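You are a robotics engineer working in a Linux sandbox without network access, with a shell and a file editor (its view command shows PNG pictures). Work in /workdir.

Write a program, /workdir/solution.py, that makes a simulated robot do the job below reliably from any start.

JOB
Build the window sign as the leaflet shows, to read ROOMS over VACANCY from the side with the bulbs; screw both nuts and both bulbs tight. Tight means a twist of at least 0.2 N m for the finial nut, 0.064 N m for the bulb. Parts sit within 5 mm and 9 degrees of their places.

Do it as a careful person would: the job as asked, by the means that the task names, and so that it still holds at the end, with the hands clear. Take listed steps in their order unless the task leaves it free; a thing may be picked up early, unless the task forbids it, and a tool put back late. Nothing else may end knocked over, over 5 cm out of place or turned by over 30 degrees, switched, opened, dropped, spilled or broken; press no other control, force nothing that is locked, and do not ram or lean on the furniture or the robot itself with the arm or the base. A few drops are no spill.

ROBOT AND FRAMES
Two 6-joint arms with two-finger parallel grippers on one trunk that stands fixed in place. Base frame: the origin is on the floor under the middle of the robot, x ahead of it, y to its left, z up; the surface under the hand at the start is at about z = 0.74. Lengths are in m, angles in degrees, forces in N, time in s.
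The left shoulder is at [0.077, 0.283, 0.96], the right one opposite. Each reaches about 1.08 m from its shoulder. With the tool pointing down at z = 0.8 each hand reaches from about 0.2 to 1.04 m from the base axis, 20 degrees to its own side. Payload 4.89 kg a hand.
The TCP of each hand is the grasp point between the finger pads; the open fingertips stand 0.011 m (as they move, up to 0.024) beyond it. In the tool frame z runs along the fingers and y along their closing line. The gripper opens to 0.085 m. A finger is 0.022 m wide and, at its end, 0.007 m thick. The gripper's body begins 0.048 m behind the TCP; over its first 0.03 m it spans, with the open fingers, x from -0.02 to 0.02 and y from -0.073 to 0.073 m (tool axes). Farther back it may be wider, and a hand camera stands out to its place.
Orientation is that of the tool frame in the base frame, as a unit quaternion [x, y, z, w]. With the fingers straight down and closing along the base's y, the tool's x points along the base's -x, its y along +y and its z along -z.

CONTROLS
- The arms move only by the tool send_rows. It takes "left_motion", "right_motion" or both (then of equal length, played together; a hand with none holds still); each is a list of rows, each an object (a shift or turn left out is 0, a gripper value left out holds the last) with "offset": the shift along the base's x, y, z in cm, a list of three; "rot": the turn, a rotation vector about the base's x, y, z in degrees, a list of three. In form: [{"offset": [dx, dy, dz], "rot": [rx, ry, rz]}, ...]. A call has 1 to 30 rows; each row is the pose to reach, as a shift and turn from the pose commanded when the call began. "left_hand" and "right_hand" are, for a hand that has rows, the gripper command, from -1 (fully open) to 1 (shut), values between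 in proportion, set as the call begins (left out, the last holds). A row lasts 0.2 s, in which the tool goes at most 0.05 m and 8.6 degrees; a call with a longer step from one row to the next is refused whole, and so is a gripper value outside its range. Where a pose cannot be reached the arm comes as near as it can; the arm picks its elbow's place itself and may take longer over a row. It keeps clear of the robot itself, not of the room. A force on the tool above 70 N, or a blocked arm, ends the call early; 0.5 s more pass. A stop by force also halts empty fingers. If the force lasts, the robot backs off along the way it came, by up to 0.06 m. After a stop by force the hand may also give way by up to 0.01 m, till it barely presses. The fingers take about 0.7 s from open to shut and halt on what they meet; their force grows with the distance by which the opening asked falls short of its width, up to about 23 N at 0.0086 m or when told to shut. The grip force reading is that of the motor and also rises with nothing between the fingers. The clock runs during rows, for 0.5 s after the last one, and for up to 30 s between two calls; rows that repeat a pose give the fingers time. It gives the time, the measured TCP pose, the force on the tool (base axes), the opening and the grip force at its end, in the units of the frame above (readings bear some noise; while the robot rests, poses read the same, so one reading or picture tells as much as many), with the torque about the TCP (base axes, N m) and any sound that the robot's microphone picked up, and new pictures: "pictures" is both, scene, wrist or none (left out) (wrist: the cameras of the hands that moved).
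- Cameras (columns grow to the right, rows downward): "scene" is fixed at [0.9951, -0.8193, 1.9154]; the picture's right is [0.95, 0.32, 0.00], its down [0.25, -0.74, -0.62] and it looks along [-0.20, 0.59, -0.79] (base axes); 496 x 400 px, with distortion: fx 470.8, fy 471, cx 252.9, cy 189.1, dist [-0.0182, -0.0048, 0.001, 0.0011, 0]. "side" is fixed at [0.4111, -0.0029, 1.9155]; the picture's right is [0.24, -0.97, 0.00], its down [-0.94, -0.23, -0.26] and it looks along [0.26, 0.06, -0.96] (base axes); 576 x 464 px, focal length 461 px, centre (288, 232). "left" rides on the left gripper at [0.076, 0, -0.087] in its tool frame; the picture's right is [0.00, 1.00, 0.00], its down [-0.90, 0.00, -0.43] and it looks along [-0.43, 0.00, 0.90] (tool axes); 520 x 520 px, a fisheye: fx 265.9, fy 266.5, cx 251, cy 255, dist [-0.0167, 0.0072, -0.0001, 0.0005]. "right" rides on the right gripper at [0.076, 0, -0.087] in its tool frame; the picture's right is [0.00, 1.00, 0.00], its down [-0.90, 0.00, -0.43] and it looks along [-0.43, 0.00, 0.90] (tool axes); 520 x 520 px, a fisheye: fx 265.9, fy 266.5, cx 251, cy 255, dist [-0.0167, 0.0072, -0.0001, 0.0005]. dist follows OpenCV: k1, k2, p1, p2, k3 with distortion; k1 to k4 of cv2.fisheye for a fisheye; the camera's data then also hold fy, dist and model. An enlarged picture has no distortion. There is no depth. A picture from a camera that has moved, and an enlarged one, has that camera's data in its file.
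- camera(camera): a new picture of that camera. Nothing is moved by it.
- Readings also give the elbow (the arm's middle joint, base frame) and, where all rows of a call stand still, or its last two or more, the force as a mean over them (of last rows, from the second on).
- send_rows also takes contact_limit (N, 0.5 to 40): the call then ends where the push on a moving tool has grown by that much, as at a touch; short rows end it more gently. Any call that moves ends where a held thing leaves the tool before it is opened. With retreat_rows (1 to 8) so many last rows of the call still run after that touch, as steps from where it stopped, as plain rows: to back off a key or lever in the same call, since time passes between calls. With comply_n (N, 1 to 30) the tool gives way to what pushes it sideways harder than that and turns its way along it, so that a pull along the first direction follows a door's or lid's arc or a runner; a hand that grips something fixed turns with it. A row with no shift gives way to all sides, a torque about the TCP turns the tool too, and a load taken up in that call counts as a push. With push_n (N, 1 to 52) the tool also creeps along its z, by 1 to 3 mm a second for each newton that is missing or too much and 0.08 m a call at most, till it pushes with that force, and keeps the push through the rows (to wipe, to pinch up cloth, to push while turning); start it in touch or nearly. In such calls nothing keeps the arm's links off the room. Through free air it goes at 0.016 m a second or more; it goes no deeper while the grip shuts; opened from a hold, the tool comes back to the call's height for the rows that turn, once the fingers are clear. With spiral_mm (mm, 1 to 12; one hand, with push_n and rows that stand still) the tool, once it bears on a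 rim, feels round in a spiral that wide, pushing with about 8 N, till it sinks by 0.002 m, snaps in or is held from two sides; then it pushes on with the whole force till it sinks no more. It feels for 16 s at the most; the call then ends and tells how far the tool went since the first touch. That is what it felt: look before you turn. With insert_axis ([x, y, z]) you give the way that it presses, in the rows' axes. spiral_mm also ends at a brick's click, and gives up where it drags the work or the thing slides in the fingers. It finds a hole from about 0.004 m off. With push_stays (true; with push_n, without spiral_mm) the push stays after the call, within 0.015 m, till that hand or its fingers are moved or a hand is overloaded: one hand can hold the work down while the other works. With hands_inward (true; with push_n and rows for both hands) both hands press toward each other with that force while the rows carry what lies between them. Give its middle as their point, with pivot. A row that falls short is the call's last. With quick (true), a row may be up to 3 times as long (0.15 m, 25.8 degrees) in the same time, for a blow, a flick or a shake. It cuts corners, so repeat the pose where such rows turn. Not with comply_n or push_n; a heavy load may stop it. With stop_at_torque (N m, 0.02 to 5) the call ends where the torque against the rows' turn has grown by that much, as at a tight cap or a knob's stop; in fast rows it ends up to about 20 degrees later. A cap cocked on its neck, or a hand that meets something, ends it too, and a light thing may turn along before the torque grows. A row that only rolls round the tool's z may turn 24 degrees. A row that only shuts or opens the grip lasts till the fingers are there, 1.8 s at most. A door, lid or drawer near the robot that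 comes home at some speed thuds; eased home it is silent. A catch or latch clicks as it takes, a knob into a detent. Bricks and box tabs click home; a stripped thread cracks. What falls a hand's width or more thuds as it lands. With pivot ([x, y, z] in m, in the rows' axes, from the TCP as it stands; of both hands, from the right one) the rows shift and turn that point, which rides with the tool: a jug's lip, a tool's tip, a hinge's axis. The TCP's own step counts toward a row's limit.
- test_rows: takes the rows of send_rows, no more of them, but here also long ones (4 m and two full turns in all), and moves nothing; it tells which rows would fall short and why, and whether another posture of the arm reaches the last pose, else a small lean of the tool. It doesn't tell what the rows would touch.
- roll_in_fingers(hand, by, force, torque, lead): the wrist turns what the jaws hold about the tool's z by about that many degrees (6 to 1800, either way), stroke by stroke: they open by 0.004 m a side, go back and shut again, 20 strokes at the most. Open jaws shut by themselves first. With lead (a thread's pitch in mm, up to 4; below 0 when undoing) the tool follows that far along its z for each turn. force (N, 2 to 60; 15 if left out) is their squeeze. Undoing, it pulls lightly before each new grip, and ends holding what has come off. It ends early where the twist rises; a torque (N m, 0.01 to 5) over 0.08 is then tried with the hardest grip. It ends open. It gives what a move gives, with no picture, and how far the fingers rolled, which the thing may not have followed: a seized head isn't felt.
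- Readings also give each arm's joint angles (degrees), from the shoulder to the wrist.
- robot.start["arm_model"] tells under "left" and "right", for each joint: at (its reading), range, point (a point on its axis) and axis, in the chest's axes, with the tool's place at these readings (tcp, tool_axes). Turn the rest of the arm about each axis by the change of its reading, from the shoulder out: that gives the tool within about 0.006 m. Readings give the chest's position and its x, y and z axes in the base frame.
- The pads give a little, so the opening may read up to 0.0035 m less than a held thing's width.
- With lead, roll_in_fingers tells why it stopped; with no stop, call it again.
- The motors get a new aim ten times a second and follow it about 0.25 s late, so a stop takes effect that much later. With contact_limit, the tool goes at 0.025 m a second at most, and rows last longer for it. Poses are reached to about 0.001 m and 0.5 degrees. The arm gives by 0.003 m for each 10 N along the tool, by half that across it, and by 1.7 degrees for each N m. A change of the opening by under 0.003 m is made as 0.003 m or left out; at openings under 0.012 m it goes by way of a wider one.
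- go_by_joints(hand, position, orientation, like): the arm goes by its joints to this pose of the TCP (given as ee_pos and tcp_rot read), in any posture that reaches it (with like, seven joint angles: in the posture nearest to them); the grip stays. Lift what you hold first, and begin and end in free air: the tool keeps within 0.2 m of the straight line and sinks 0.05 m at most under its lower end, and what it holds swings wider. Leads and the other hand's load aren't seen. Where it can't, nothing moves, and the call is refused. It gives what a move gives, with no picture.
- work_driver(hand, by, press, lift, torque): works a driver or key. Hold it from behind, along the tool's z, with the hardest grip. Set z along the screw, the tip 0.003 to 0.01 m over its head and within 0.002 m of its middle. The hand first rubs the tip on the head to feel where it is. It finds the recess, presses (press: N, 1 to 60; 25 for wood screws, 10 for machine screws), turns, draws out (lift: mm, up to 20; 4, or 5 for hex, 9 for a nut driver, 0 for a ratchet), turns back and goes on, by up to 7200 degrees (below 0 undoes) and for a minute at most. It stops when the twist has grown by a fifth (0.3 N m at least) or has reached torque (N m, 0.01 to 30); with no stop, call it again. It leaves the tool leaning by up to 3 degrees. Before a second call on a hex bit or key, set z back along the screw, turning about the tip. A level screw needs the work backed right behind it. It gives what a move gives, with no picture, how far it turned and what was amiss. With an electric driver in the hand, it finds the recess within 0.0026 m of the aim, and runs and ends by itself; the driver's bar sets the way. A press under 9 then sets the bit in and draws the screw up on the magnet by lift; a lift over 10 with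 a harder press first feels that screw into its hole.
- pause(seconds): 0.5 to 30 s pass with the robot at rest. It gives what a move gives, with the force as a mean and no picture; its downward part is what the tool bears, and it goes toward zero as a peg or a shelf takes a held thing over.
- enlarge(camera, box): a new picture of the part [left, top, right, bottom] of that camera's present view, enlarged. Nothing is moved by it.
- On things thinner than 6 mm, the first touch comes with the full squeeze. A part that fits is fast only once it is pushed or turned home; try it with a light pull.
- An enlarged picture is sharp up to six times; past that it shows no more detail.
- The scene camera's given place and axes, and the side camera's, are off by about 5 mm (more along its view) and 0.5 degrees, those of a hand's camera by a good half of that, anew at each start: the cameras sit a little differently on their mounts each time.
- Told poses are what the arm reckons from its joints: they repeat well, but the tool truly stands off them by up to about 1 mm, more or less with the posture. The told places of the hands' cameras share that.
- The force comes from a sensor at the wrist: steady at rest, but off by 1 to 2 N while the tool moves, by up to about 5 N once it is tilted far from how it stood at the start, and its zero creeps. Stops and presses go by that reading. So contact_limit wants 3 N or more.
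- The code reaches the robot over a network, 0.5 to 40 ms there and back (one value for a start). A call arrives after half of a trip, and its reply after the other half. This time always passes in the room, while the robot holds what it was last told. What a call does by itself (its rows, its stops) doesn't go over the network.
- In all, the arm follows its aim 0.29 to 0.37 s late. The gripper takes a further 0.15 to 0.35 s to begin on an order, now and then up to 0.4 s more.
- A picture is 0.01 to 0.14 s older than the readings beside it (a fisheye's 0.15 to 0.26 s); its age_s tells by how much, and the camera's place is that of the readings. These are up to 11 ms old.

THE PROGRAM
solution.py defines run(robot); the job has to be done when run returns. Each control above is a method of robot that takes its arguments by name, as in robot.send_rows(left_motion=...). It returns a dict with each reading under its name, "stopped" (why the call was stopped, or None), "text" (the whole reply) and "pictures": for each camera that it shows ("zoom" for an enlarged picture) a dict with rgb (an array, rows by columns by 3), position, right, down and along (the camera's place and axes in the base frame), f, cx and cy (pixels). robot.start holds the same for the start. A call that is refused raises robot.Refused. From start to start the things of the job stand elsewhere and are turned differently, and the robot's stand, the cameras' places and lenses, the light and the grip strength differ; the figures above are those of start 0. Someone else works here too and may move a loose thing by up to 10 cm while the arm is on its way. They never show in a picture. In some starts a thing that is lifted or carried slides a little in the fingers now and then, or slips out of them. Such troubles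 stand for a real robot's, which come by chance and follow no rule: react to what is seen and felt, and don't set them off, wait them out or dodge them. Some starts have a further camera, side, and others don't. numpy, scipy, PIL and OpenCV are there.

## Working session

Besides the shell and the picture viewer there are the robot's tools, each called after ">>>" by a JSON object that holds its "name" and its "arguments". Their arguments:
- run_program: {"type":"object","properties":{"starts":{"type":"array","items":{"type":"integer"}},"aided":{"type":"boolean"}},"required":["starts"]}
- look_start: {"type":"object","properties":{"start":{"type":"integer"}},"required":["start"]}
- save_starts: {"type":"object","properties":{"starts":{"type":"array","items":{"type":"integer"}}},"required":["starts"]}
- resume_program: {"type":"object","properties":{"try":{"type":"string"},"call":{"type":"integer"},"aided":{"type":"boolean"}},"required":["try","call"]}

Start 0 reads:
time_s: 0.0
left_ee_pos: [0.6525, 0.3576, 1.0785]
left_tcp_rot: [0.001, 1.0, 0.001, 0.001]
left_force: [0.0, 0.0, 0.0]
left_moment: [0.0, 0.0, 0.0]
left_gripper_width: 0.0851
left_grasp_force: 0.1
left_joint angles: [-7.0, 12.5, 0.0, 85.5, 98.1, 90.1, -7.0]
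left_elbow: [0.1521, 0.424, 1.375]
right_ee_pos: [0.6393, -0.2771, 1.0702]
right_tcp_rot: [0.0, 1.0, 0.0, 0.0]
right_force: [0.0, 0.0, 0.0]
right_moment: [0.0, 0.0, 0.0]
right_gripper_width: 0.0851
right_grasp_force: 0.0
right_joint angles: [0.9, 12.8, 0.0, 86.3, 99.1, 90.0, 0.9]
right_elbow: [0.1541, -0.412, 1.3741]
chest position: [-0.0002, -0.0, 0.96]
chest axes: [[1.0, -0.0002, 0.0], [0.0002, 1.0, 0.0], [0.0, 0.0, 1.0]]
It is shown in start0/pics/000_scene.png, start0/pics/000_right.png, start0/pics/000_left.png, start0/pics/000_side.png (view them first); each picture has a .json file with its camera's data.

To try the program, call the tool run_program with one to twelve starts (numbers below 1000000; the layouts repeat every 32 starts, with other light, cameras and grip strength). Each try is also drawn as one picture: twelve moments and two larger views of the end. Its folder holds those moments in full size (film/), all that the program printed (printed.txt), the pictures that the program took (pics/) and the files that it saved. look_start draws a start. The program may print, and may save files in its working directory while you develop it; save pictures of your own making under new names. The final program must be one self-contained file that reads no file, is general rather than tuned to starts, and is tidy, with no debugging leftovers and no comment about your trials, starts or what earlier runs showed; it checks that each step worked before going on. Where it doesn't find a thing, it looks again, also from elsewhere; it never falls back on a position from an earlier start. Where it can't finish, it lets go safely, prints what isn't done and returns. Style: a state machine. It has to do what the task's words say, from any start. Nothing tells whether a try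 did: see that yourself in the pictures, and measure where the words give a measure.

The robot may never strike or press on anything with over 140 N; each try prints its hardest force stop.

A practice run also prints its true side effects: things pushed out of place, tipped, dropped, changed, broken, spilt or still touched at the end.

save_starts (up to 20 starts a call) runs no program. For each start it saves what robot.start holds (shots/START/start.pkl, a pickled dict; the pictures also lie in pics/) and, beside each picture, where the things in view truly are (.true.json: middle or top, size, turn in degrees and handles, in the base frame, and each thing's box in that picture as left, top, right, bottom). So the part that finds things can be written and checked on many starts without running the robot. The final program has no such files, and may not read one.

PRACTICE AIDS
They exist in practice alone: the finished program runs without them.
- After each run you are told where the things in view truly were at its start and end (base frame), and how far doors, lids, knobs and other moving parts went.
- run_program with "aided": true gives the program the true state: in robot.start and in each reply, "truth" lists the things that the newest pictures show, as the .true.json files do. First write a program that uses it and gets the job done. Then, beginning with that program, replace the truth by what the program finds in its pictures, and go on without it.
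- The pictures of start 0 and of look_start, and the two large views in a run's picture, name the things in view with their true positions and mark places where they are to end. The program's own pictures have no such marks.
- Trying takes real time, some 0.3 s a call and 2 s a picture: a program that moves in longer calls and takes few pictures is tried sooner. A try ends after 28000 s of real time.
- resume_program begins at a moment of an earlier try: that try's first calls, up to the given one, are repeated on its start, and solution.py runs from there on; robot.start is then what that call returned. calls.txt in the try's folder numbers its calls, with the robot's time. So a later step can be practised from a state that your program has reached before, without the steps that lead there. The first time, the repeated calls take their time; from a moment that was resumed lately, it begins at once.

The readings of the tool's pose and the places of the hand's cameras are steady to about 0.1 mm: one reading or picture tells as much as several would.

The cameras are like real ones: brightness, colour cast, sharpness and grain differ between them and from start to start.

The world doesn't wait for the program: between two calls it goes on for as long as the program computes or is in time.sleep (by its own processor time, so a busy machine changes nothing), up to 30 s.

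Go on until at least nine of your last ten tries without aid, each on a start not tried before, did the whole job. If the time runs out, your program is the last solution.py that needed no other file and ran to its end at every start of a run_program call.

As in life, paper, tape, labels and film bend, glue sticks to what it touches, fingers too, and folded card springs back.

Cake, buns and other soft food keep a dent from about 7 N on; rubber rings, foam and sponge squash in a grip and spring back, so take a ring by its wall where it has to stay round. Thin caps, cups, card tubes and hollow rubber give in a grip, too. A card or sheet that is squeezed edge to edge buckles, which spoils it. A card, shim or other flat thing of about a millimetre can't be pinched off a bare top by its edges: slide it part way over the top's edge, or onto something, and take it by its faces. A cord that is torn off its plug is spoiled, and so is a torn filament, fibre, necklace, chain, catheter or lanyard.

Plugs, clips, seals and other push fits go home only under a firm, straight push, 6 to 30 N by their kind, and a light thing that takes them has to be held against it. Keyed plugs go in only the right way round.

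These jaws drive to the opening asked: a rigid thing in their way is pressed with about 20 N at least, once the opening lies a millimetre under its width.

```bash
cd /workdir; ls -laR . | head -50; cat start0/pics/*.json; nproc; free -g; python3 -c "import cv2, scipy, numpy; print(cv2.__version__, scipy.__version__, numpy.__version__)"; pip list 2>/dev/null
```

```text
.:
total 16
drwxr-xr-x  4 agent agent 4096 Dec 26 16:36 .
drwxr-xr-x 22 root  root  4096 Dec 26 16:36 ..
drwxr-xr-x  2 agent agent 4096 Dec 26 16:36 pics
drwxr-xr-x  3 agent agent 4096 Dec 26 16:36 start0

./pics:
total 8
drwxr-xr-x 2 agent agent 4096 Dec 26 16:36 .
drwxr-xr-x 4 agent agent 4096 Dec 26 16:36 ..

./start0:
total 12
drwxr-xr-x 3 agent agent 4096 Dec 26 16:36 .
drwxr-xr-x 4 agent agent 4096 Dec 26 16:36 ..
drwxr-xr-x 2 agent agent 4096 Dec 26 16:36 pics

./start0/pics:
total 1476
drwxr-xr-x 2 agent agent   4096 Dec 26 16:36 .
drwxr-xr-x 3 agent agent   4096 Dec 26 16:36 ..
-rw-r--r-- 1 agent agent    272 Jan  1  1970 000_left.json
-rw-r--r-- 1 agent agent 382071 Jan  1  1970 000_left.png
-rw-r--r-- 1 agent agent    275 Jan  1  1970 000_right.json
-rw-r--r-- 1 agent agent 400908 Jan  1  1970 000_right.png
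-rw-r--r-- 1 agent agent    275 Jan  1  1970 000_scene.json
-rw-r--r-- 1 agent agent 314328 Jan  1  1970 000_scene.png
-rw-r--r-- 1 agent agent    199 Jan  1  1970 000_side.json
-rw-r--r-- 1 agent agent 381641 Jan  1  1970 000_side.png
{"position": [0.5764, 0.3569, 1.1642], "right": [0.0007, 1.0, 0.0008], "down": [0.9021, -0.0009, 0.4315], "along": [0.4315, 0.0004, -0.9021], "f": 265.9, "cx": 251.0, "cy": 255.0, "fy": 266.5, "dist": [-0.0167, 0.0072, -0.0001, 0.0005], "model": "fisheye", "age_s": 0.177}{"position": [0.5628, -0.2771, 1.1572], "right": [0.0005, 1.0, -0.0003], "down": [0.9027, -0.0003, 0.4303], "along": [0.4303, -0.0005, -0.9027], "f": 265.9, "cx": 251.0, "cy": 255.0, "fy": 266.5, "dist": [-0.0167, 0.0072, -0.0001, 0.0005], "model": "fisheye", "age_s": 0.181}{"position": [0.9951, -0.8193, 1.9154], "right": [0.9474, 0.3202, 0.0], "down": [0.2514, -0.7437, -0.6195], "along": [-0.1983, 0.5868, -0.785], "f": 470.8, "cx": 252.9, "cy": 189.1, "fy": 471.0, "dist": [-0.0182, -0.0048, 0.001, 0.0011, 0], "model": "radial", "age_s": 0.093}{"position": [0.4111, -0.0029, 1.9155], "right": [0.2399, -0.9708, 0.0], "down": [-0.9362, -0.2313, -0.2648], "along": [0.2571, 0.0635, -0.9643], "f": 460.8, "cx": 288.0, "cy": 232.0, "age_s": 0.038}2
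               total        used        free      shared  buff/cache   available
Mem:               3           0           3           0           0           3
Swap:              0           0           0
4.12.0 1.16.1 2.3.5
```

View /workdir/start0/pics/000_scene.png

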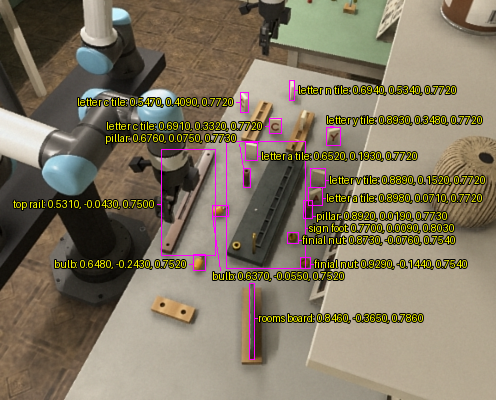

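View /workdir/start0/pics/000_side.png

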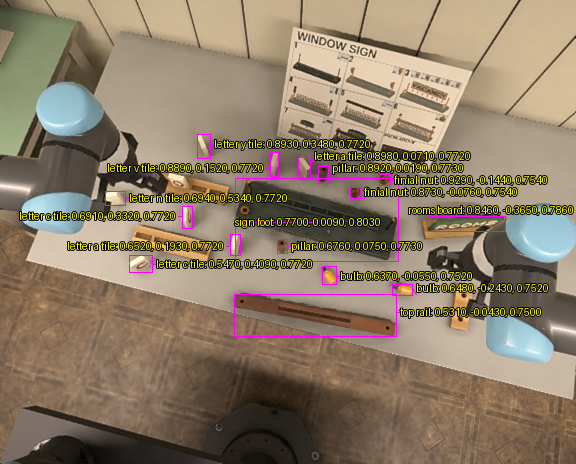

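View /workdir/start0/pics/000_left.png

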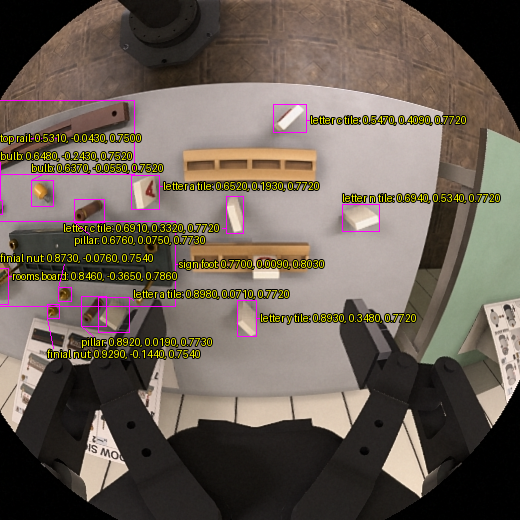

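View /workdir/start0/pics/000_right.png

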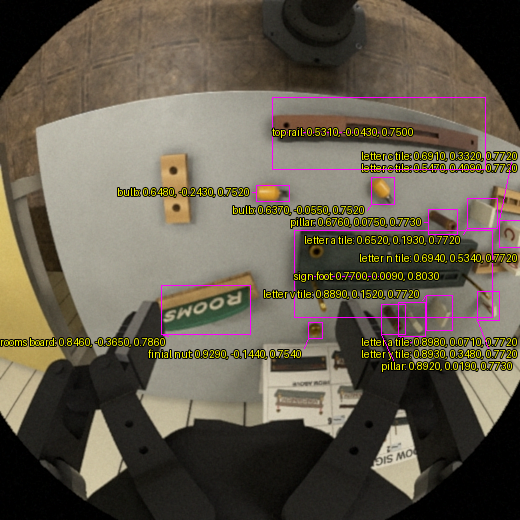

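>>> {"name": "save_starts", "arguments": {"starts": [0,1,2,3,4,5,6,7,8,9,10,11,12,13,14,15]}}

```text
shots/0: start.pkl, pics/000_scene.true.json, pics/000_right.true.json, pics/000_left.true.json, pics/000_side.true.json
shots/1: start.pkl, pics/000_scene.true.json, pics/000_right.true.json, pics/000_left.true.json, pics/000_side.true.json
shots/2: start.pkl, pics/000_scene.true.json, pics/000_right.true.json, pics/000_left.true.json, pics/000_side.true.json
shots/3: start.pkl, pics/000_scene.true.json, pics/000_right.true.json, pics/000_left.true.json, pics/000_side.true.json
shots/4: start.pkl, pics/000_scene.true.json, pics/000_right.true.json, pics/000_left.true.json, pics/000_side.true.json
shots/5: start.pkl, pics/000_scene.true.json, pics/000_right.true.json, pics/000_left.true.json, pics/000_side.true.json
shots/6: start.pkl, pics/000_scene.true.json, pics/000_right.true.json, pics/000_left.true.json, pics/000_side.true.json
shots/7: start.pkl, pics/000_scene.true.json, pics/000_right.true.json, pics/000_left.true.json, pics/000_side.true.json
shots/8: start.pkl, pics/000_scene.true.json, pics/000_right.true.json, pics/000_left.true.json, pics/000_side.true.json
shots/9: start.pkl, pics/000_scene.true.json, pics/000_right.true.json, pics/000_left.true.json, pics/000_side.true.json
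shots/10: start.pkl, pics/000_scene.true.json, pics/000_right.true.json, pics/000_left.true.json, pics/000_side.true.json
shots/11: start.pkl, pics/000_scene.true.json, pics/000_right.true.json, pics/000_left.true.json, pics/000_side.true.json
shots/12: start.pkl, pics/000_scene.true.json, pics/000_right.true.json, pics/000_left.true.json, pics/000_side.true.json
shots/13: start.pkl, pics/000_scene.true.json, pics/000_right.true.json, pics/000_left.true.json, pics/000_side.true.json
shots/14: start.pkl, pics/000_scene.true.json, pics/000_right.true.json, pics/000_left.true.json, pics/000_side.true.json
shots/15: start.pkl, pics/000_scene.true.json, pics/000_right.true.json, pics/000_left.true.json, pics/000_side.true.json
```

>>> {"name": "look_start", "arguments": {"start": 1}}

```text
time_s: 0.0
left_ee_pos: [0.565, 0.2448, 1.0602]
left_tcp_rot: [0.0, 1.0, 0.0, 0.0]
left_force: [0.0, 0.0, 0.0]
left_moment: [0.0, 0.0, 0.0]
left_gripper_width: 0.0853
left_grasp_force: 0.1
left_joint angles: [4.6, 4.6, 0.0, 97.4, 102.0, 90.0, 4.6]
left_elbow: [0.0931, 0.41, 1.3841]
right_ee_pos: [0.6503, -0.3063, 1.0204]
right_tcp_rot: [0.0, 1.0, 0.0, 0.0]
right_force: [0.0, 0.0, 0.0]
right_moment: [0.0, 0.0, 0.0]
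right_gripper_width: 0.0853
right_grasp_force: 0.1
right_joint angles: [-2.0, 14.9, 0.0, 91.1, 106.0, 90.0, -2.0]
right_elbow: [0.169, -0.417, 1.3709]
chest position: [0.0001, -0.0, 0.9601]
chest axes: [[1.0, -0.0002, 0.0], [0.0002, 1.0, 0.0], [0.0, 0.0, 1.0]]
pictures: runs/002_start1/pics/000_scene.png, runs/002_start1/pics/000_right.png, runs/002_start1/pics/000_left.png, runs/002_start1/pics/000_side.png
```

```bash
cd /workdir; ls -R shots/0; python3 -c "
import json
d=json.load(open('shots/0/pics/000_side.true.json'))
print(json.dumps(d,indent=0)[:200])
for t in (d if isinstance(d,list) else d.get('things',d)): print(t)
"; python3 -c "
import pickle
d=pickle.load(open('shots/0/start.pkl','rb'))
for k,v in d.items():
    if k=='pictures':
        for c,p in v.items(): print(c,{a:(b.shape if hasattr(b,'shape') else b) for a,b in p.items()})
    else: print(k,v)
"
```

```text
shots/0:
pics
start.pkl

shots/0/pics:
000_left.json
000_left.png
000_left.true.json
000_right.json
000_right.png
000_right.true.json
000_scene.json
000_scene.png
000_scene.true.json
000_side.json
000_side.png
000_side.true.json
{
"time_s": 0.0,
"things": [
{
"name": "sign foot",
"centre": [
0.77,
0.009,
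0.803
],
"size": [
0.41,
0.11,
0.126
],
"yaw": -91.0,
"tilt": 0,
"foot_top_z": [
0.74,
0.866
],
"box": [
235,
178,
398,
261
{'name': 'sign foot', 'centre': [0.77, 0.009, 0.803], 'size': [0.41, 0.11, 0.126], 'yaw': -91.0, 'tilt': 0, 'foot_top_z': [0.74, 0.866], 'box': [235, 178, 398, 261]}
{'name': 'letter v tile', 'centre': [0.889, 0.152, 0.772], 'size': [0.04, 0.014, 0.064], 'yaw': -180.0, 'tilt': 0, 'foot_top_z': [0.74, 0.804], 'box': [270, 152, 278, 176]}
{'name': 'letter a tile', 'centre': [0.652, 0.193, 0.772], 'size': [0.04, 0.014, 0.064], 'yaw': -178.0, 'tilt': 0, 'foot_top_z': [0.74, 0.804], 'box': [230, 234, 240, 255]}
{'name': 'letter c tile', 'centre': [0.547, 0.409, 0.772], 'size': [0.04, 0.014, 0.064], 'yaw': -43.0, 'tilt': 0, 'foot_top_z': [0.74, 0.804], 'box': [129, 255, 152, 272]}
{'name': 'letter a tile', 'centre': [0.898, 0.071, 0.772], 'size': [0.04, 0.014, 0.064], 'yaw': 47.0, 'tilt': 0, 'foot_top_z': [0.74, 0.804], 'box': [298, 157, 310, 179]}
{'name': 'letter n tile', 'centre': [0.694, 0.534, 0.772], 'size': [0.04, 0.014, 0.064], 'yaw': 112.0, 'tilt': 0, 'foot_top_z': [0.74, 0.804], 'box': [105, 191, 125, 205]}
{'name': 'letter c tile', 'centre': [0.691, 0.332, 0.772], 'size': [0.04, 0.014, 0.064], 'yaw': 15.0, 'tilt': 0, 'foot_top_z': [0.74, 0.804], 'box': [182, 206, 192, 228]}
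{'name': 'letter y tile', 'centre': [0.893, 0.348, 0.772], 'size': [0.04, 0.014, 0.064], 'yaw': 38.0, 'tilt': 0, 'foot_top_z': [0.74, 0.804], 'box': [197, 134, 210, 158]}
{'name': 'top rail', 'centre': [0.531, -0.043, 0.75], 'size': [0.4, 0.032, 0.02], 'yaw': -86.0, 'tilt': 0, 'foot_top_z': [0.74, 0.76], 'box': [234, 294, 396, 336]}
{'name': 'rooms board', 'centre': [0.846, -0.365, 0.786], 'size': [0.18, 0.008, 0.077], 'yaw': -71.0, 'tilt': 0, 'foot_top_z': [0.748, 0.825], 'box': [427, 216, 505, 231]}
{'name': 'pillar', 'centre': [0.892, 0.019, 0.773], 'size': [0.021, 0.02, 0.066], 'yaw': -93.0, 'tilt': 0, 'foot_top_z': [0.74, 0.806], 'box': [318, 166, 328, 183]}
{'name': 'pillar', 'centre': [0.676, 0.075, 0.773], 'size': [0.021, 0.02, 0.066], 'yaw': -4.0, 'tilt': 0, 'foot_top_z': [0.74, 0.806], 'box': [277, 239, 287, 253]}
{'name': 'finial nut', 'centre': [0.873, -0.076, 0.754], 'size': [0.027, 0.026, 0.029], 'yaw': 146.0, 'tilt': 0, 'foot_top_z': [0.74, 0.769], 'box': [350, 187, 360, 198]}
{'name': 'bulb', 'centre': [0.637, -0.055, 0.752], 'size': [0.025, 0.025, 0.05], 'yaw': 144.0, 'tilt': 93, 'foot_top_z': [0.735, 0.77], 'box': [322, 266, 336, 284]}
{'name': 'finial nut', 'centre': [0.929, -0.144, 0.754], 'size': [0.027, 0.026, 0.029], 'yaw': 90.0, 'tilt': 0, 'foot_top_z': [0.74, 0.769], 'box': [379, 174, 390, 185]}
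{'name': 'bulb', 'centre': [0.648, -0.243, 0.752], 'size': [0.025, 0.025, 0.05], 'yaw': -174.0, 'tilt': 93, 'foot_top_z': [0.735, 0.77], 'box': [392, 284, 412, 295]}
stopped None
text time_s: 0.0
left_ee_pos: [0.6525, 0.3576, 1.0785]
left_tcp_rot: [0.001, 1.0, 0.001, 0.001]
left_force: [0.0, 0.0, 0.0]
left_moment: [0.0, 0.0, 0.0]
left_gripper_width: 0.0851
left_grasp_force: 0.1
left_joint angles: [-7.0, 12.5, 0.0, 85.5, 98.1, 90.1, -7.0]
left_elbow: [0.1521, 0.424, 1.375]
right_ee_pos: [0.6393, -0.2771, 1.0702]
right_tcp_rot: [0.0, 1.0, 0.0, 0.0]
right_force: [0.0, 0.0, 0.0]
right_moment: [0.0, 0.0, 0.0]
right_gripper_width: 0.0851
right_grasp_force: 0.0
right_joint angles: [0.9, 12.8, 0.0, 86.3, 99.1, 90.0, 0.9]
right_elbow: [0.1541, -0.412, 1.3741]
chest position: [-0.0002, -0.0, 0.96]
chest axes: [[1.0, -0.0002, 0.0], [0.0002, 1.0, 0.0], [0.0, 0.0, 1.0]]
time_s 0.0
left_ee_pos [0.6525, 0.3576, 1.0785]
left_tcp_rot [0.001, 1.0, 0.001, 0.001]
left_force [0.0, 0.0, 0.0]
left_moment [0.0, 0.0, 0.0]
left_gripper_width 0.0851
left_grasp_force 0.1
left_joint angles [-7.0, 12.5, 0.0, 85.5, 98.1, 90.1, -7.0]
left_elbow [0.1521, 0.424, 1.375]
right_ee_pos [0.6393, -0.2771, 1.0702]
right_tcp_rot [0.0, 1.0, 0.0, 0.0]
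right_force [0.0, 0.0, 0.0]
right_moment [0.0, 0.0, 0.0]
right_gripper_width 0.0851
right_grasp_force 0.0
right_joint angles [0.9, 12.8, 0.0, 86.3, 99.1, 90.0, 0.9]
right_elbow [0.1541, -0.412, 1.3741]
chest position [-0.0002, -0.0, 0.96]
chest axes [[1.0, -0.0002, 0.0], [0.0002, 1.0, 0.0], [0.0, 0.0, 1.0]]
scene {'position': (3,), 'right': (3,), 'down': (3,), 'along': (3,), 'f': 470.8, 'cx': 252.9, 'cy': 189.1, 'fy': 471.0, 'dist': (5,), 'model': 'radial', 'age_s': 0.093, 'rgb': (400, 496, 3)}
right {'position': (3,), 'right': (3,), 'down': (3,), 'along': (3,), 'f': 265.9, 'cx': 251.0, 'cy': 255.0, 'fy': 266.5, 'dist': (4,), 'model': 'fisheye', 'age_s': 0.181, 'rgb': (520, 520, 3)}
left {'position': (3,), 'right': (3,), 'down': (3,), 'along': (3,), 'f': 265.9, 'cx': 251.0, 'cy': 255.0, 'fy': 266.5, 'dist': (4,), 'model': 'fisheye', 'age_s': 0.177, 'rgb': (520, 520, 3)}
side {'position': (3,), 'right': (3,), 'down': (3,), 'along': (3,), 'f': 460.8, 'cx': 288.0, 'cy': 232.0, 'age_s': 0.038, 'rgb': (464, 576, 3)}
arm_model {'left': {'at': [-6.98, 12.51, 0.0, 85.47, 98.06, 90.06, -7.02], 'range': [[-170.0, 170.0], [-95.0, 112.0], [0.0, 0.0], [2.0, 164.0], [-66.0, 273.0], [-170.0, 170.0], [-175.0, 175.0]], 'point': [[0.06, 0.42, 0.0], [0.0768, 0.283, 0.0], [0.0768, 0.283, 0.0], [0.1522, 0.4242, 0.4149], [0.5376, 0.4714, 0.3605], [0.553, 0.3454, 0.3605], [0.6524, 0.3576, 0.2606]], 'axis': [[0.0, 0.0, -1.0], [-0.1215, 0.9926, 0.0], [0.0, 0.0, 0.0], [-0.1215, 0.9926, 0.0], [0.1215, -0.9926, 0.0], [0.9926, 0.1215, 0.0014], [-0.0013, -0.0012, 1.0]], 'slides': [False, False, False, False, False, False, False], 'tcp': [0.6526, 0.3578, 0.1186], 'tool_axes': [[-1.0, 0.0007, -0.0013], [0.0007, 1.0, 0.0012], [0.0013, 0.0012, -1.0]]}, 'right': {'at': [0.89, 12.85, 0.0, 86.29, 99.12, 90.0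, 0.92], 'range': [[-170.0, 170.0], [-95.0, 112.0], [0.0, 0.0], [2.0, 164.0], [-66.0, 273.0], [-170.0, 170.0], [-175.0, 175.0]], 'point': [[0.06, -0.42, 0.0], [0.0579, -0.282, 0.0], [0.0579, -0.282, 0.0], [0.1544, -0.4115, 0.4144], [0.5414, -0.4055, 0.3521], [0.5394, -0.2785, 0.3521], [0.6394, -0.277, 0.2521]], 'axis': [[0.0, 0.0, 1.0], [-0.0156, 0.9999, 0.0], [0.0, 0.0, 0.0], [-0.0156, 0.9999, 0.0], [0.0156, -0.9999, 0.0], [-0.9999, -0.0156, 0.0002], [-0.0002, -0.0001, -1.0]], 'slides': [False, False, False, False, False, False, False], 'tcp': [0.6393, -0.277, 0.1101], 'tool_axes': [[-1.0, 0.0005, 0.0002], [0.0005, 1.0, -0.0001], [-0.0002, -0.0001, -1.0]]}}
```

View /workdir/runs/002_start1/pics/000_side.png

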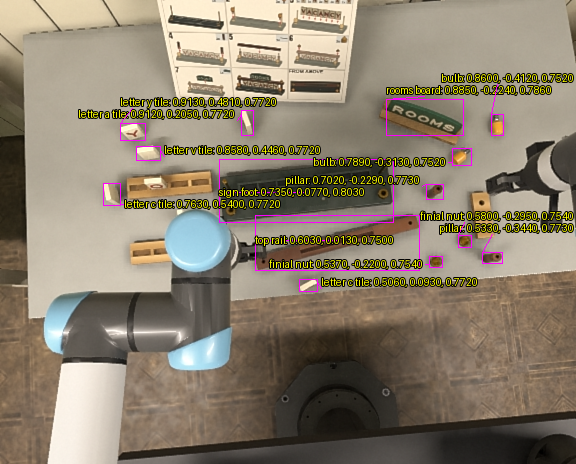

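View /workdir/runs/002_start1/pics/000_scene.png

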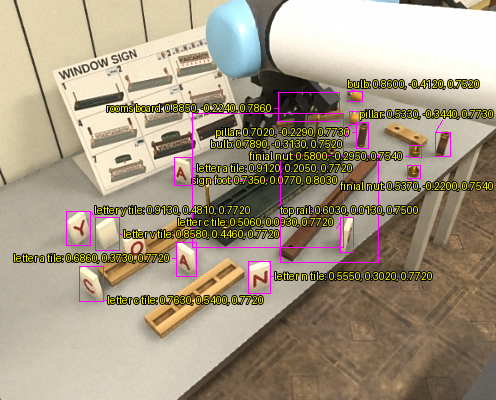

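```bash
cd /workdir; cat > sheet.py <<'E'
import pickle,sys,cv2,numpy as np
def sheet(ims,cols,name):
    h=max(i.shape[0] for i in ims);w=max(i.shape[1] for i in ims)
    rows=(len(ims)+cols-1)//cols
    S=np.zeros((rows*h,cols*w,3),np.uint8)
    for k,i in enumerate(ims):
        S[k//cols*h:k//cols*h+i.shape[0],k%cols*w:k%cols*w+i.shape[1]]=i
    cv2.imwrite(name,S[:,:,::-1])
if __name__=='__main__':
    ims=[]
    for s in range(16):
        d=pickle.load(open(f'shots/{s}/start.pkl','rb'))
        print(s,{c:(p['rgb'].shape,np.round(p['position'],2).tolist(),p['f']) for c,p in d['pictures'].items() if c in('scene','side','left')})
        i=d['pictures']['scene']['rgb'].copy();cv2.putText(i,str(s),(5,20),0,.7,(255,255,0),2);ims.append(i)
    sheet(ims[:8],4,'/tmp/a.png');sheet(ims[8:],4,'/tmp/b.png')
E
python3 sheet.py
cat > solution.py <<'E'
def run(robot):
    robot.enlarge(camera="side", box=[270,20,480,180])
    robot.enlarge(camera="side", box=[280,30,380,110])
    robot.enlarge(camera="side", box=[370,40,470,120])
    robot.enlarge(camera="side", box=[275,90,375,170])
    robot.enlarge(camera="side", box=[360,100,460,180])
    robot.enlarge(camera="side", box=[230,170,410,270])
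    r=robot.enlarge(camera="right", box=[150,140,350,340])
    print(r)
E
```

```text
0 {'scene': ((400, 496, 3), [1.0, -0.82, 1.92], 470.8), 'left': ((520, 520, 3), [0.58, 0.36, 1.16], 265.9), 'side': ((464, 576, 3), [0.41, -0.0, 1.92], 460.8)}
1 {'scene': ((400, 496, 3), [0.13, 0.74, 1.51], 500.2), 'left': ((520, 520, 3), [0.49, 0.24, 1.15], 265.9), 'side': ((464, 576, 3), [0.49, 0.14, 1.94], 495.2)}
2 {'scene': ((400, 496, 3), [0.9, -0.66, 1.59], 380.7), 'left': ((520, 520, 3), [0.56, 0.25, 1.1], 265.9), 'side': ((464, 576, 3), [0.33, 0.03, 1.83], 454.6)}
3 {'scene': ((400, 496, 3), [0.98, -0.7, 1.55], 385.3), 'left': ((520, 520, 3), [0.5, 0.18, 1.09], 265.9), 'side': ((464, 576, 3), [0.46, 0.24, 1.8], 496.7)}
4 {'scene': ((400, 496, 3), [0.41, 0.86, 1.46], 382.1), 'left': ((520, 520, 3), [0.53, 0.22, 1.15], 265.9), 'side': ((464, 576, 3), [0.39, 0.01, 1.95], 502.1)}
5 {'scene': ((400, 496, 3), [0.53, -0.77, 1.49], 419.7), 'left': ((520, 520, 3), [0.43, 0.24, 1.13], 265.9), 'side': ((464, 576, 3), [0.4, 0.11, 1.9], 454.3)}
6 {'scene': ((400, 496, 3), [0.79, -0.86, 1.47], 379.4), 'left': ((520, 520, 3), [0.46, 0.15, 1.13], 265.9), 'side': ((464, 576, 3), [0.43, 0.14, 1.86], 379.6)}
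7 {'scene': ((400, 496, 3), [0.76, 0.75, 1.54], 368.8), 'left': ((520, 520, 3), [0.45, 0.19, 1.12], 265.9), 'side': ((464, 576, 3), [0.24, 1.24, 2.0], 637.4)}
8 {'scene': ((400, 496, 3), [1.07, 0.39, 1.71], 368.4), 'left': ((520, 520, 3), [0.51, 0.14, 1.09], 265.9), 'side': ((464, 576, 3), [0.5, 0.21, 1.86], 354.9)}
9 {'scene': ((400, 496, 3), [0.12, 0.77, 1.49], 471.5), 'left': ((520, 520, 3), [0.46, 0.16, 1.17], 265.9), 'side': ((464, 576, 3), [0.79, 0.11, 1.96], 448.2)}
10 {'scene': ((400, 496, 3), [0.51, -0.99, 1.39], 416.4), 'left': ((520, 520, 3), [0.48, 0.05, 1.13], 265.9), 'side': ((464, 576, 3), [0.56, -0.51, 1.82], 426.7)}
11 {'scene': ((400, 496, 3), [0.81, -0.83, 1.49], 409.5), 'left': ((520, 520, 3), [0.57, 0.15, 1.08], 265.9), 'side': ((464, 576, 3), [0.48, -0.26, 1.87], 471.9)}
12 {'scene': ((400, 496, 3), [0.43, 0.88, 1.44], 427.8), 'left': ((520, 520, 3), [0.44, 0.21, 1.13], 265.9), 'side': ((464, 576, 3), [0.5, 0.15, 1.9], 532.0)}
13 {'scene': ((400, 496, 3), [0.93, -0.86, 1.42], 422.3), 'left': ((520, 520, 3), [0.47, 0.14, 1.09], 265.9), 'side': ((464, 576, 3), [0.27, -0.82, 1.94], 616.0)}
14 {'scene': ((400, 496, 3), [0.95, 0.56, 1.61], 380.7), 'left': ((520, 520, 3), [0.49, 0.16, 1.17], 265.9), 'side': ((464, 576, 3), [0.35, -0.23, 1.87], 432.0)}
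15 {'scene': ((400, 496, 3), [0.31, 0.93, 1.9], 508.3), 'left': ((520, 520, 3), [0.44, 0.21, 1.11], 265.9), 'side': ((464, 576, 3), [0.51, 0.06, 1.95], 490.7)}
```

>>> {"name": "run_program", "arguments": {"starts": [0]}}

```text
start 0: the program ran to its end; ended at 0 s after 7 calls; force stops 0; side effects: none; picture: runs/003_start0/film.png
truly, at the start (base frame, m): sign foot middle [0.77, 0.009, 0.803], turned -91.0 degrees; letter v tile middle [0.889, 0.152, 0.772], turned -180.0 degrees; letter a tile middle [0.652, 0.193, 0.772], turned -178.0 degrees; letter c tile middle [0.547, 0.409, 0.772], turned -43.0 degrees; letter a tile middle [0.898, 0.071, 0.772], turned 47.0 degrees; letter n tile middle [0.694, 0.534, 0.772], turned 112.0 degrees; letter c tile middle [0.691, 0.332, 0.772], turned 15.0 degrees; letter y tile middle [0.893, 0.348, 0.772], turned 38.0 degrees; top rail middle [0.531, -0.043, 0.75], turned -86.0 degrees; rooms board middle [0.846, -0.365, 0.786], turned -71.0 degrees; pillar middle [0.892, 0.019, 0.773], turned -93.0 degrees; pillar middle [0.676, 0.075, 0.773], turned -4.0 degrees; finial nut middle [0.873, -0.076, 0.754], turned 146.0 degrees; bulb middle [0.637, -0.055, 0.752], turned 144.0 degrees; finial nut middle [0.929, -0.144, 0.754], turned 90.0 degrees; bulb middle [0.648, -0.243, 0.752], turned -174.0 degrees
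truly, at the end (base frame, m): sign foot middle [0.77, 0.009, 0.803], turned -91.0 degrees; letter v tile middle [0.889, 0.152, 0.772], turned -180.0 degrees; letter a tile middle [0.652, 0.193, 0.772], turned -178.0 degrees; letter c tile middle [0.547, 0.409, 0.772], turned -43.0 degrees; letter a tile middle [0.898, 0.071, 0.772], turned 47.0 degrees; letter n tile middle [0.694, 0.534, 0.772], turned 112.0 degrees; letter c tile middle [0.691, 0.332, 0.772], turned 15.0 degrees; letter y tile middle [0.893, 0.348, 0.772], turned 38.0 degrees; top rail middle [0.531, -0.043, 0.75], turned -86.0 degrees; rooms board middle [0.846, -0.365, 0.786], turned -71.0 degrees; pillar middle [0.892, 0.019, 0.773], turned -93.0 degrees; pillar middle [0.676, 0.075, 0.773], turned -4.0 degrees; finial nut middle [0.873, -0.076, 0.754], turned 146.0 degrees; bulb middle [0.637, -0.055, 0.752], turned 144.0 degrees; finial nut middle [0.929, -0.144, 0.754], turned 90.0 degrees; bulb middle [0.648, -0.243, 0.752], turned -174.0 degrees
{'stopped': None, 'text': '2.30 times; it has an f, cx and cy of its own', '2.30 times; it has an f, cx and cy of its own': '', 'pictures': {'zoom': {'position': array([ 0.5628, -0.2771,  1.1572]), 'right': array([ 3.e-04,  1.e+00, -2.e-04]), 'down': array([ 9.028e-01, -1.000e-04,  4.301e-01]), 'along': array([ 4.301e-01, -3.000e-04, -9.028e-01]), 'f': 610.4, 'cx': 262.8, 'cy': 302.4, 'age_s': 0.174, 'rgb': array([[[154, 155, 141],
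        [149, 148, 136],
        [150, 148, 137],
        ...,
        [ 34,  33,  25],
        [ 36,  33,  25],
        [ 44,  40,  32]],

       [[153, 153, 140],
        [148, 147, 135],
        [150, 149, 137],
        ...,
        [ 37,  36,  27],
        [ 41,  38,  28],
        [ 43,  40,  33]],

       [[154, 149, 139],
        [150, 147, 136],
        [149, 150, 137],
        ...,
        [ 37,  33,  25],
        [ 39,  35,  28],
        [ 40,  36,  29]],

       ...,

       [[ 39,  37,  33],
        [ 40,  40,  36],
        [ 39,  38,  34],
        ...,
        [ 30,  29,  24],
        [ 30,  31,  25],
        [ 35,  33,  28]],

       [[ 39,  37,  33],
        [ 39,  38,  35],
        [ 41,  39,  34],
        ...,
        [ 31,  30,  25],
        [ 30,  29,  24],
        [ 31,  30,  26]],

       [[ 34,  31,  30],
        [ 37,  36,  34],
        [ 41,  39,  36],
        ...,
        [ 30,  29,  25],
        [ 31,  28,  25],
        [ 30,  30,  25]]], shape=(520, 520, 3), dtype=uint8)}}}
```

View /tmp/a.png

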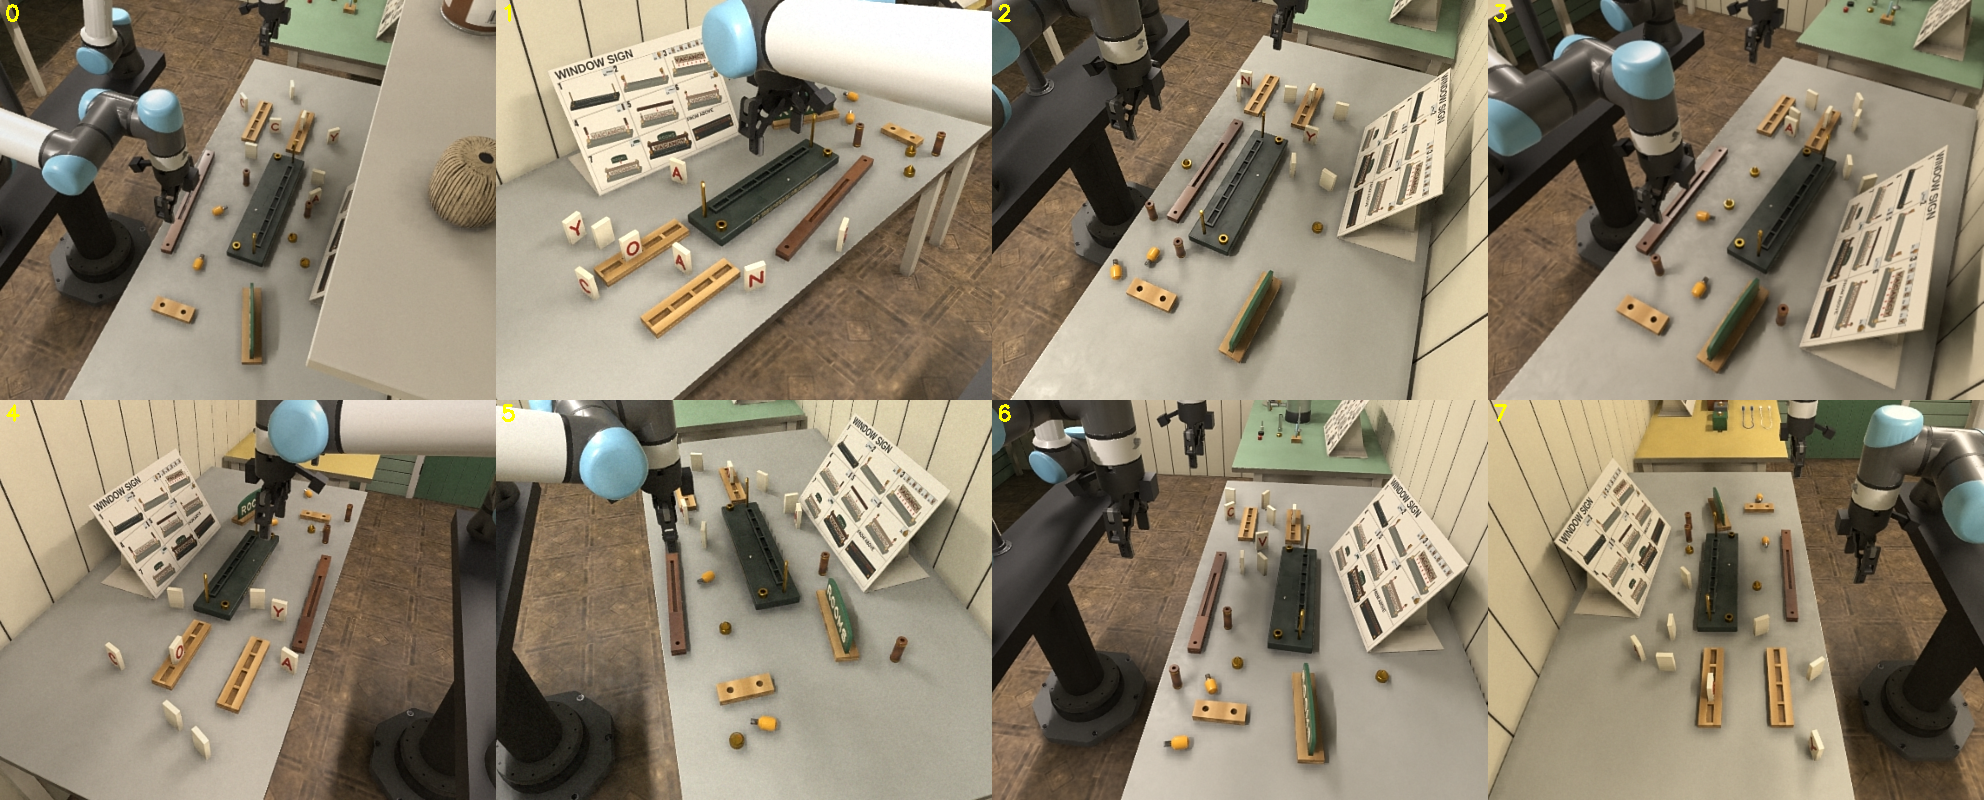

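```bash
cd /workdir; ls -R runs/003_start0; cat runs/003_start0/calls.txt
```

```text
runs/003_start0:
calls.txt
film
film.png
pics
printed.txt
solution.py

runs/003_start0/film:
00_0s.png
01_0s.png
02_0s.png
03_0s.png
04_0s.png
05_0s.png
06_0s.png
07_0s.png
08_0s.png
09_0s.png
10_0s.png
11_0s.png

runs/003_start0/pics:
000_left.json
000_left.png
000_right.json
000_right.png
000_scene.json
000_scene.png
000_side.json
000_side.png
001_zoom.json
001_zoom.png
002_zoom.json
002_zoom.png
003_zoom.json
003_zoom.png
004_zoom.json
004_zoom.png
005_zoom.json
005_zoom.png
006_zoom.json
006_zoom.png
007_zoom.json
007_zoom.png
1 0.1 s enlarge
2 0.1 s enlarge
3 0.2 s enlarge
4 0.2 s enlarge
5 0.3 s enlarge
6 0.3 s enlarge
7 0.4 s enlarge
```

View /tmp/b.png

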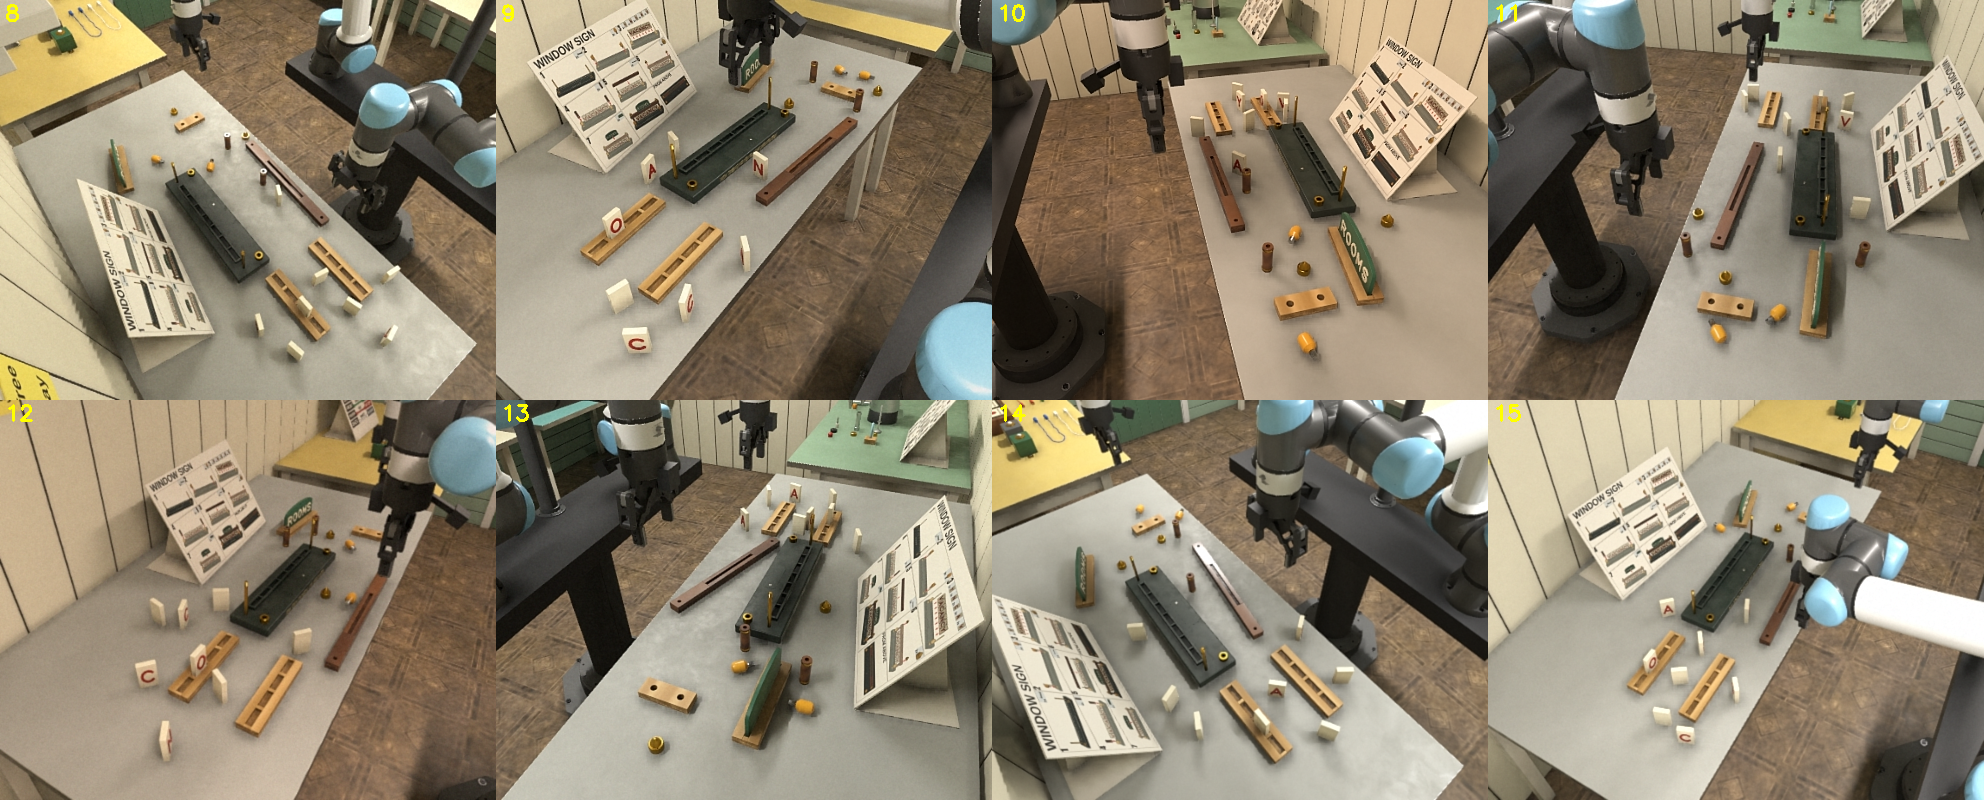

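```bash
cd /workdir; python3 -c "
from sheet import *
ims=[cv2.imread(f'runs/003_start0/pics/00{i}_zoom.png')[:,:,::-1] for i in range(1,7)]
sheet(ims,3,'/tmp/a.png')"
```

```text
(no output)
```

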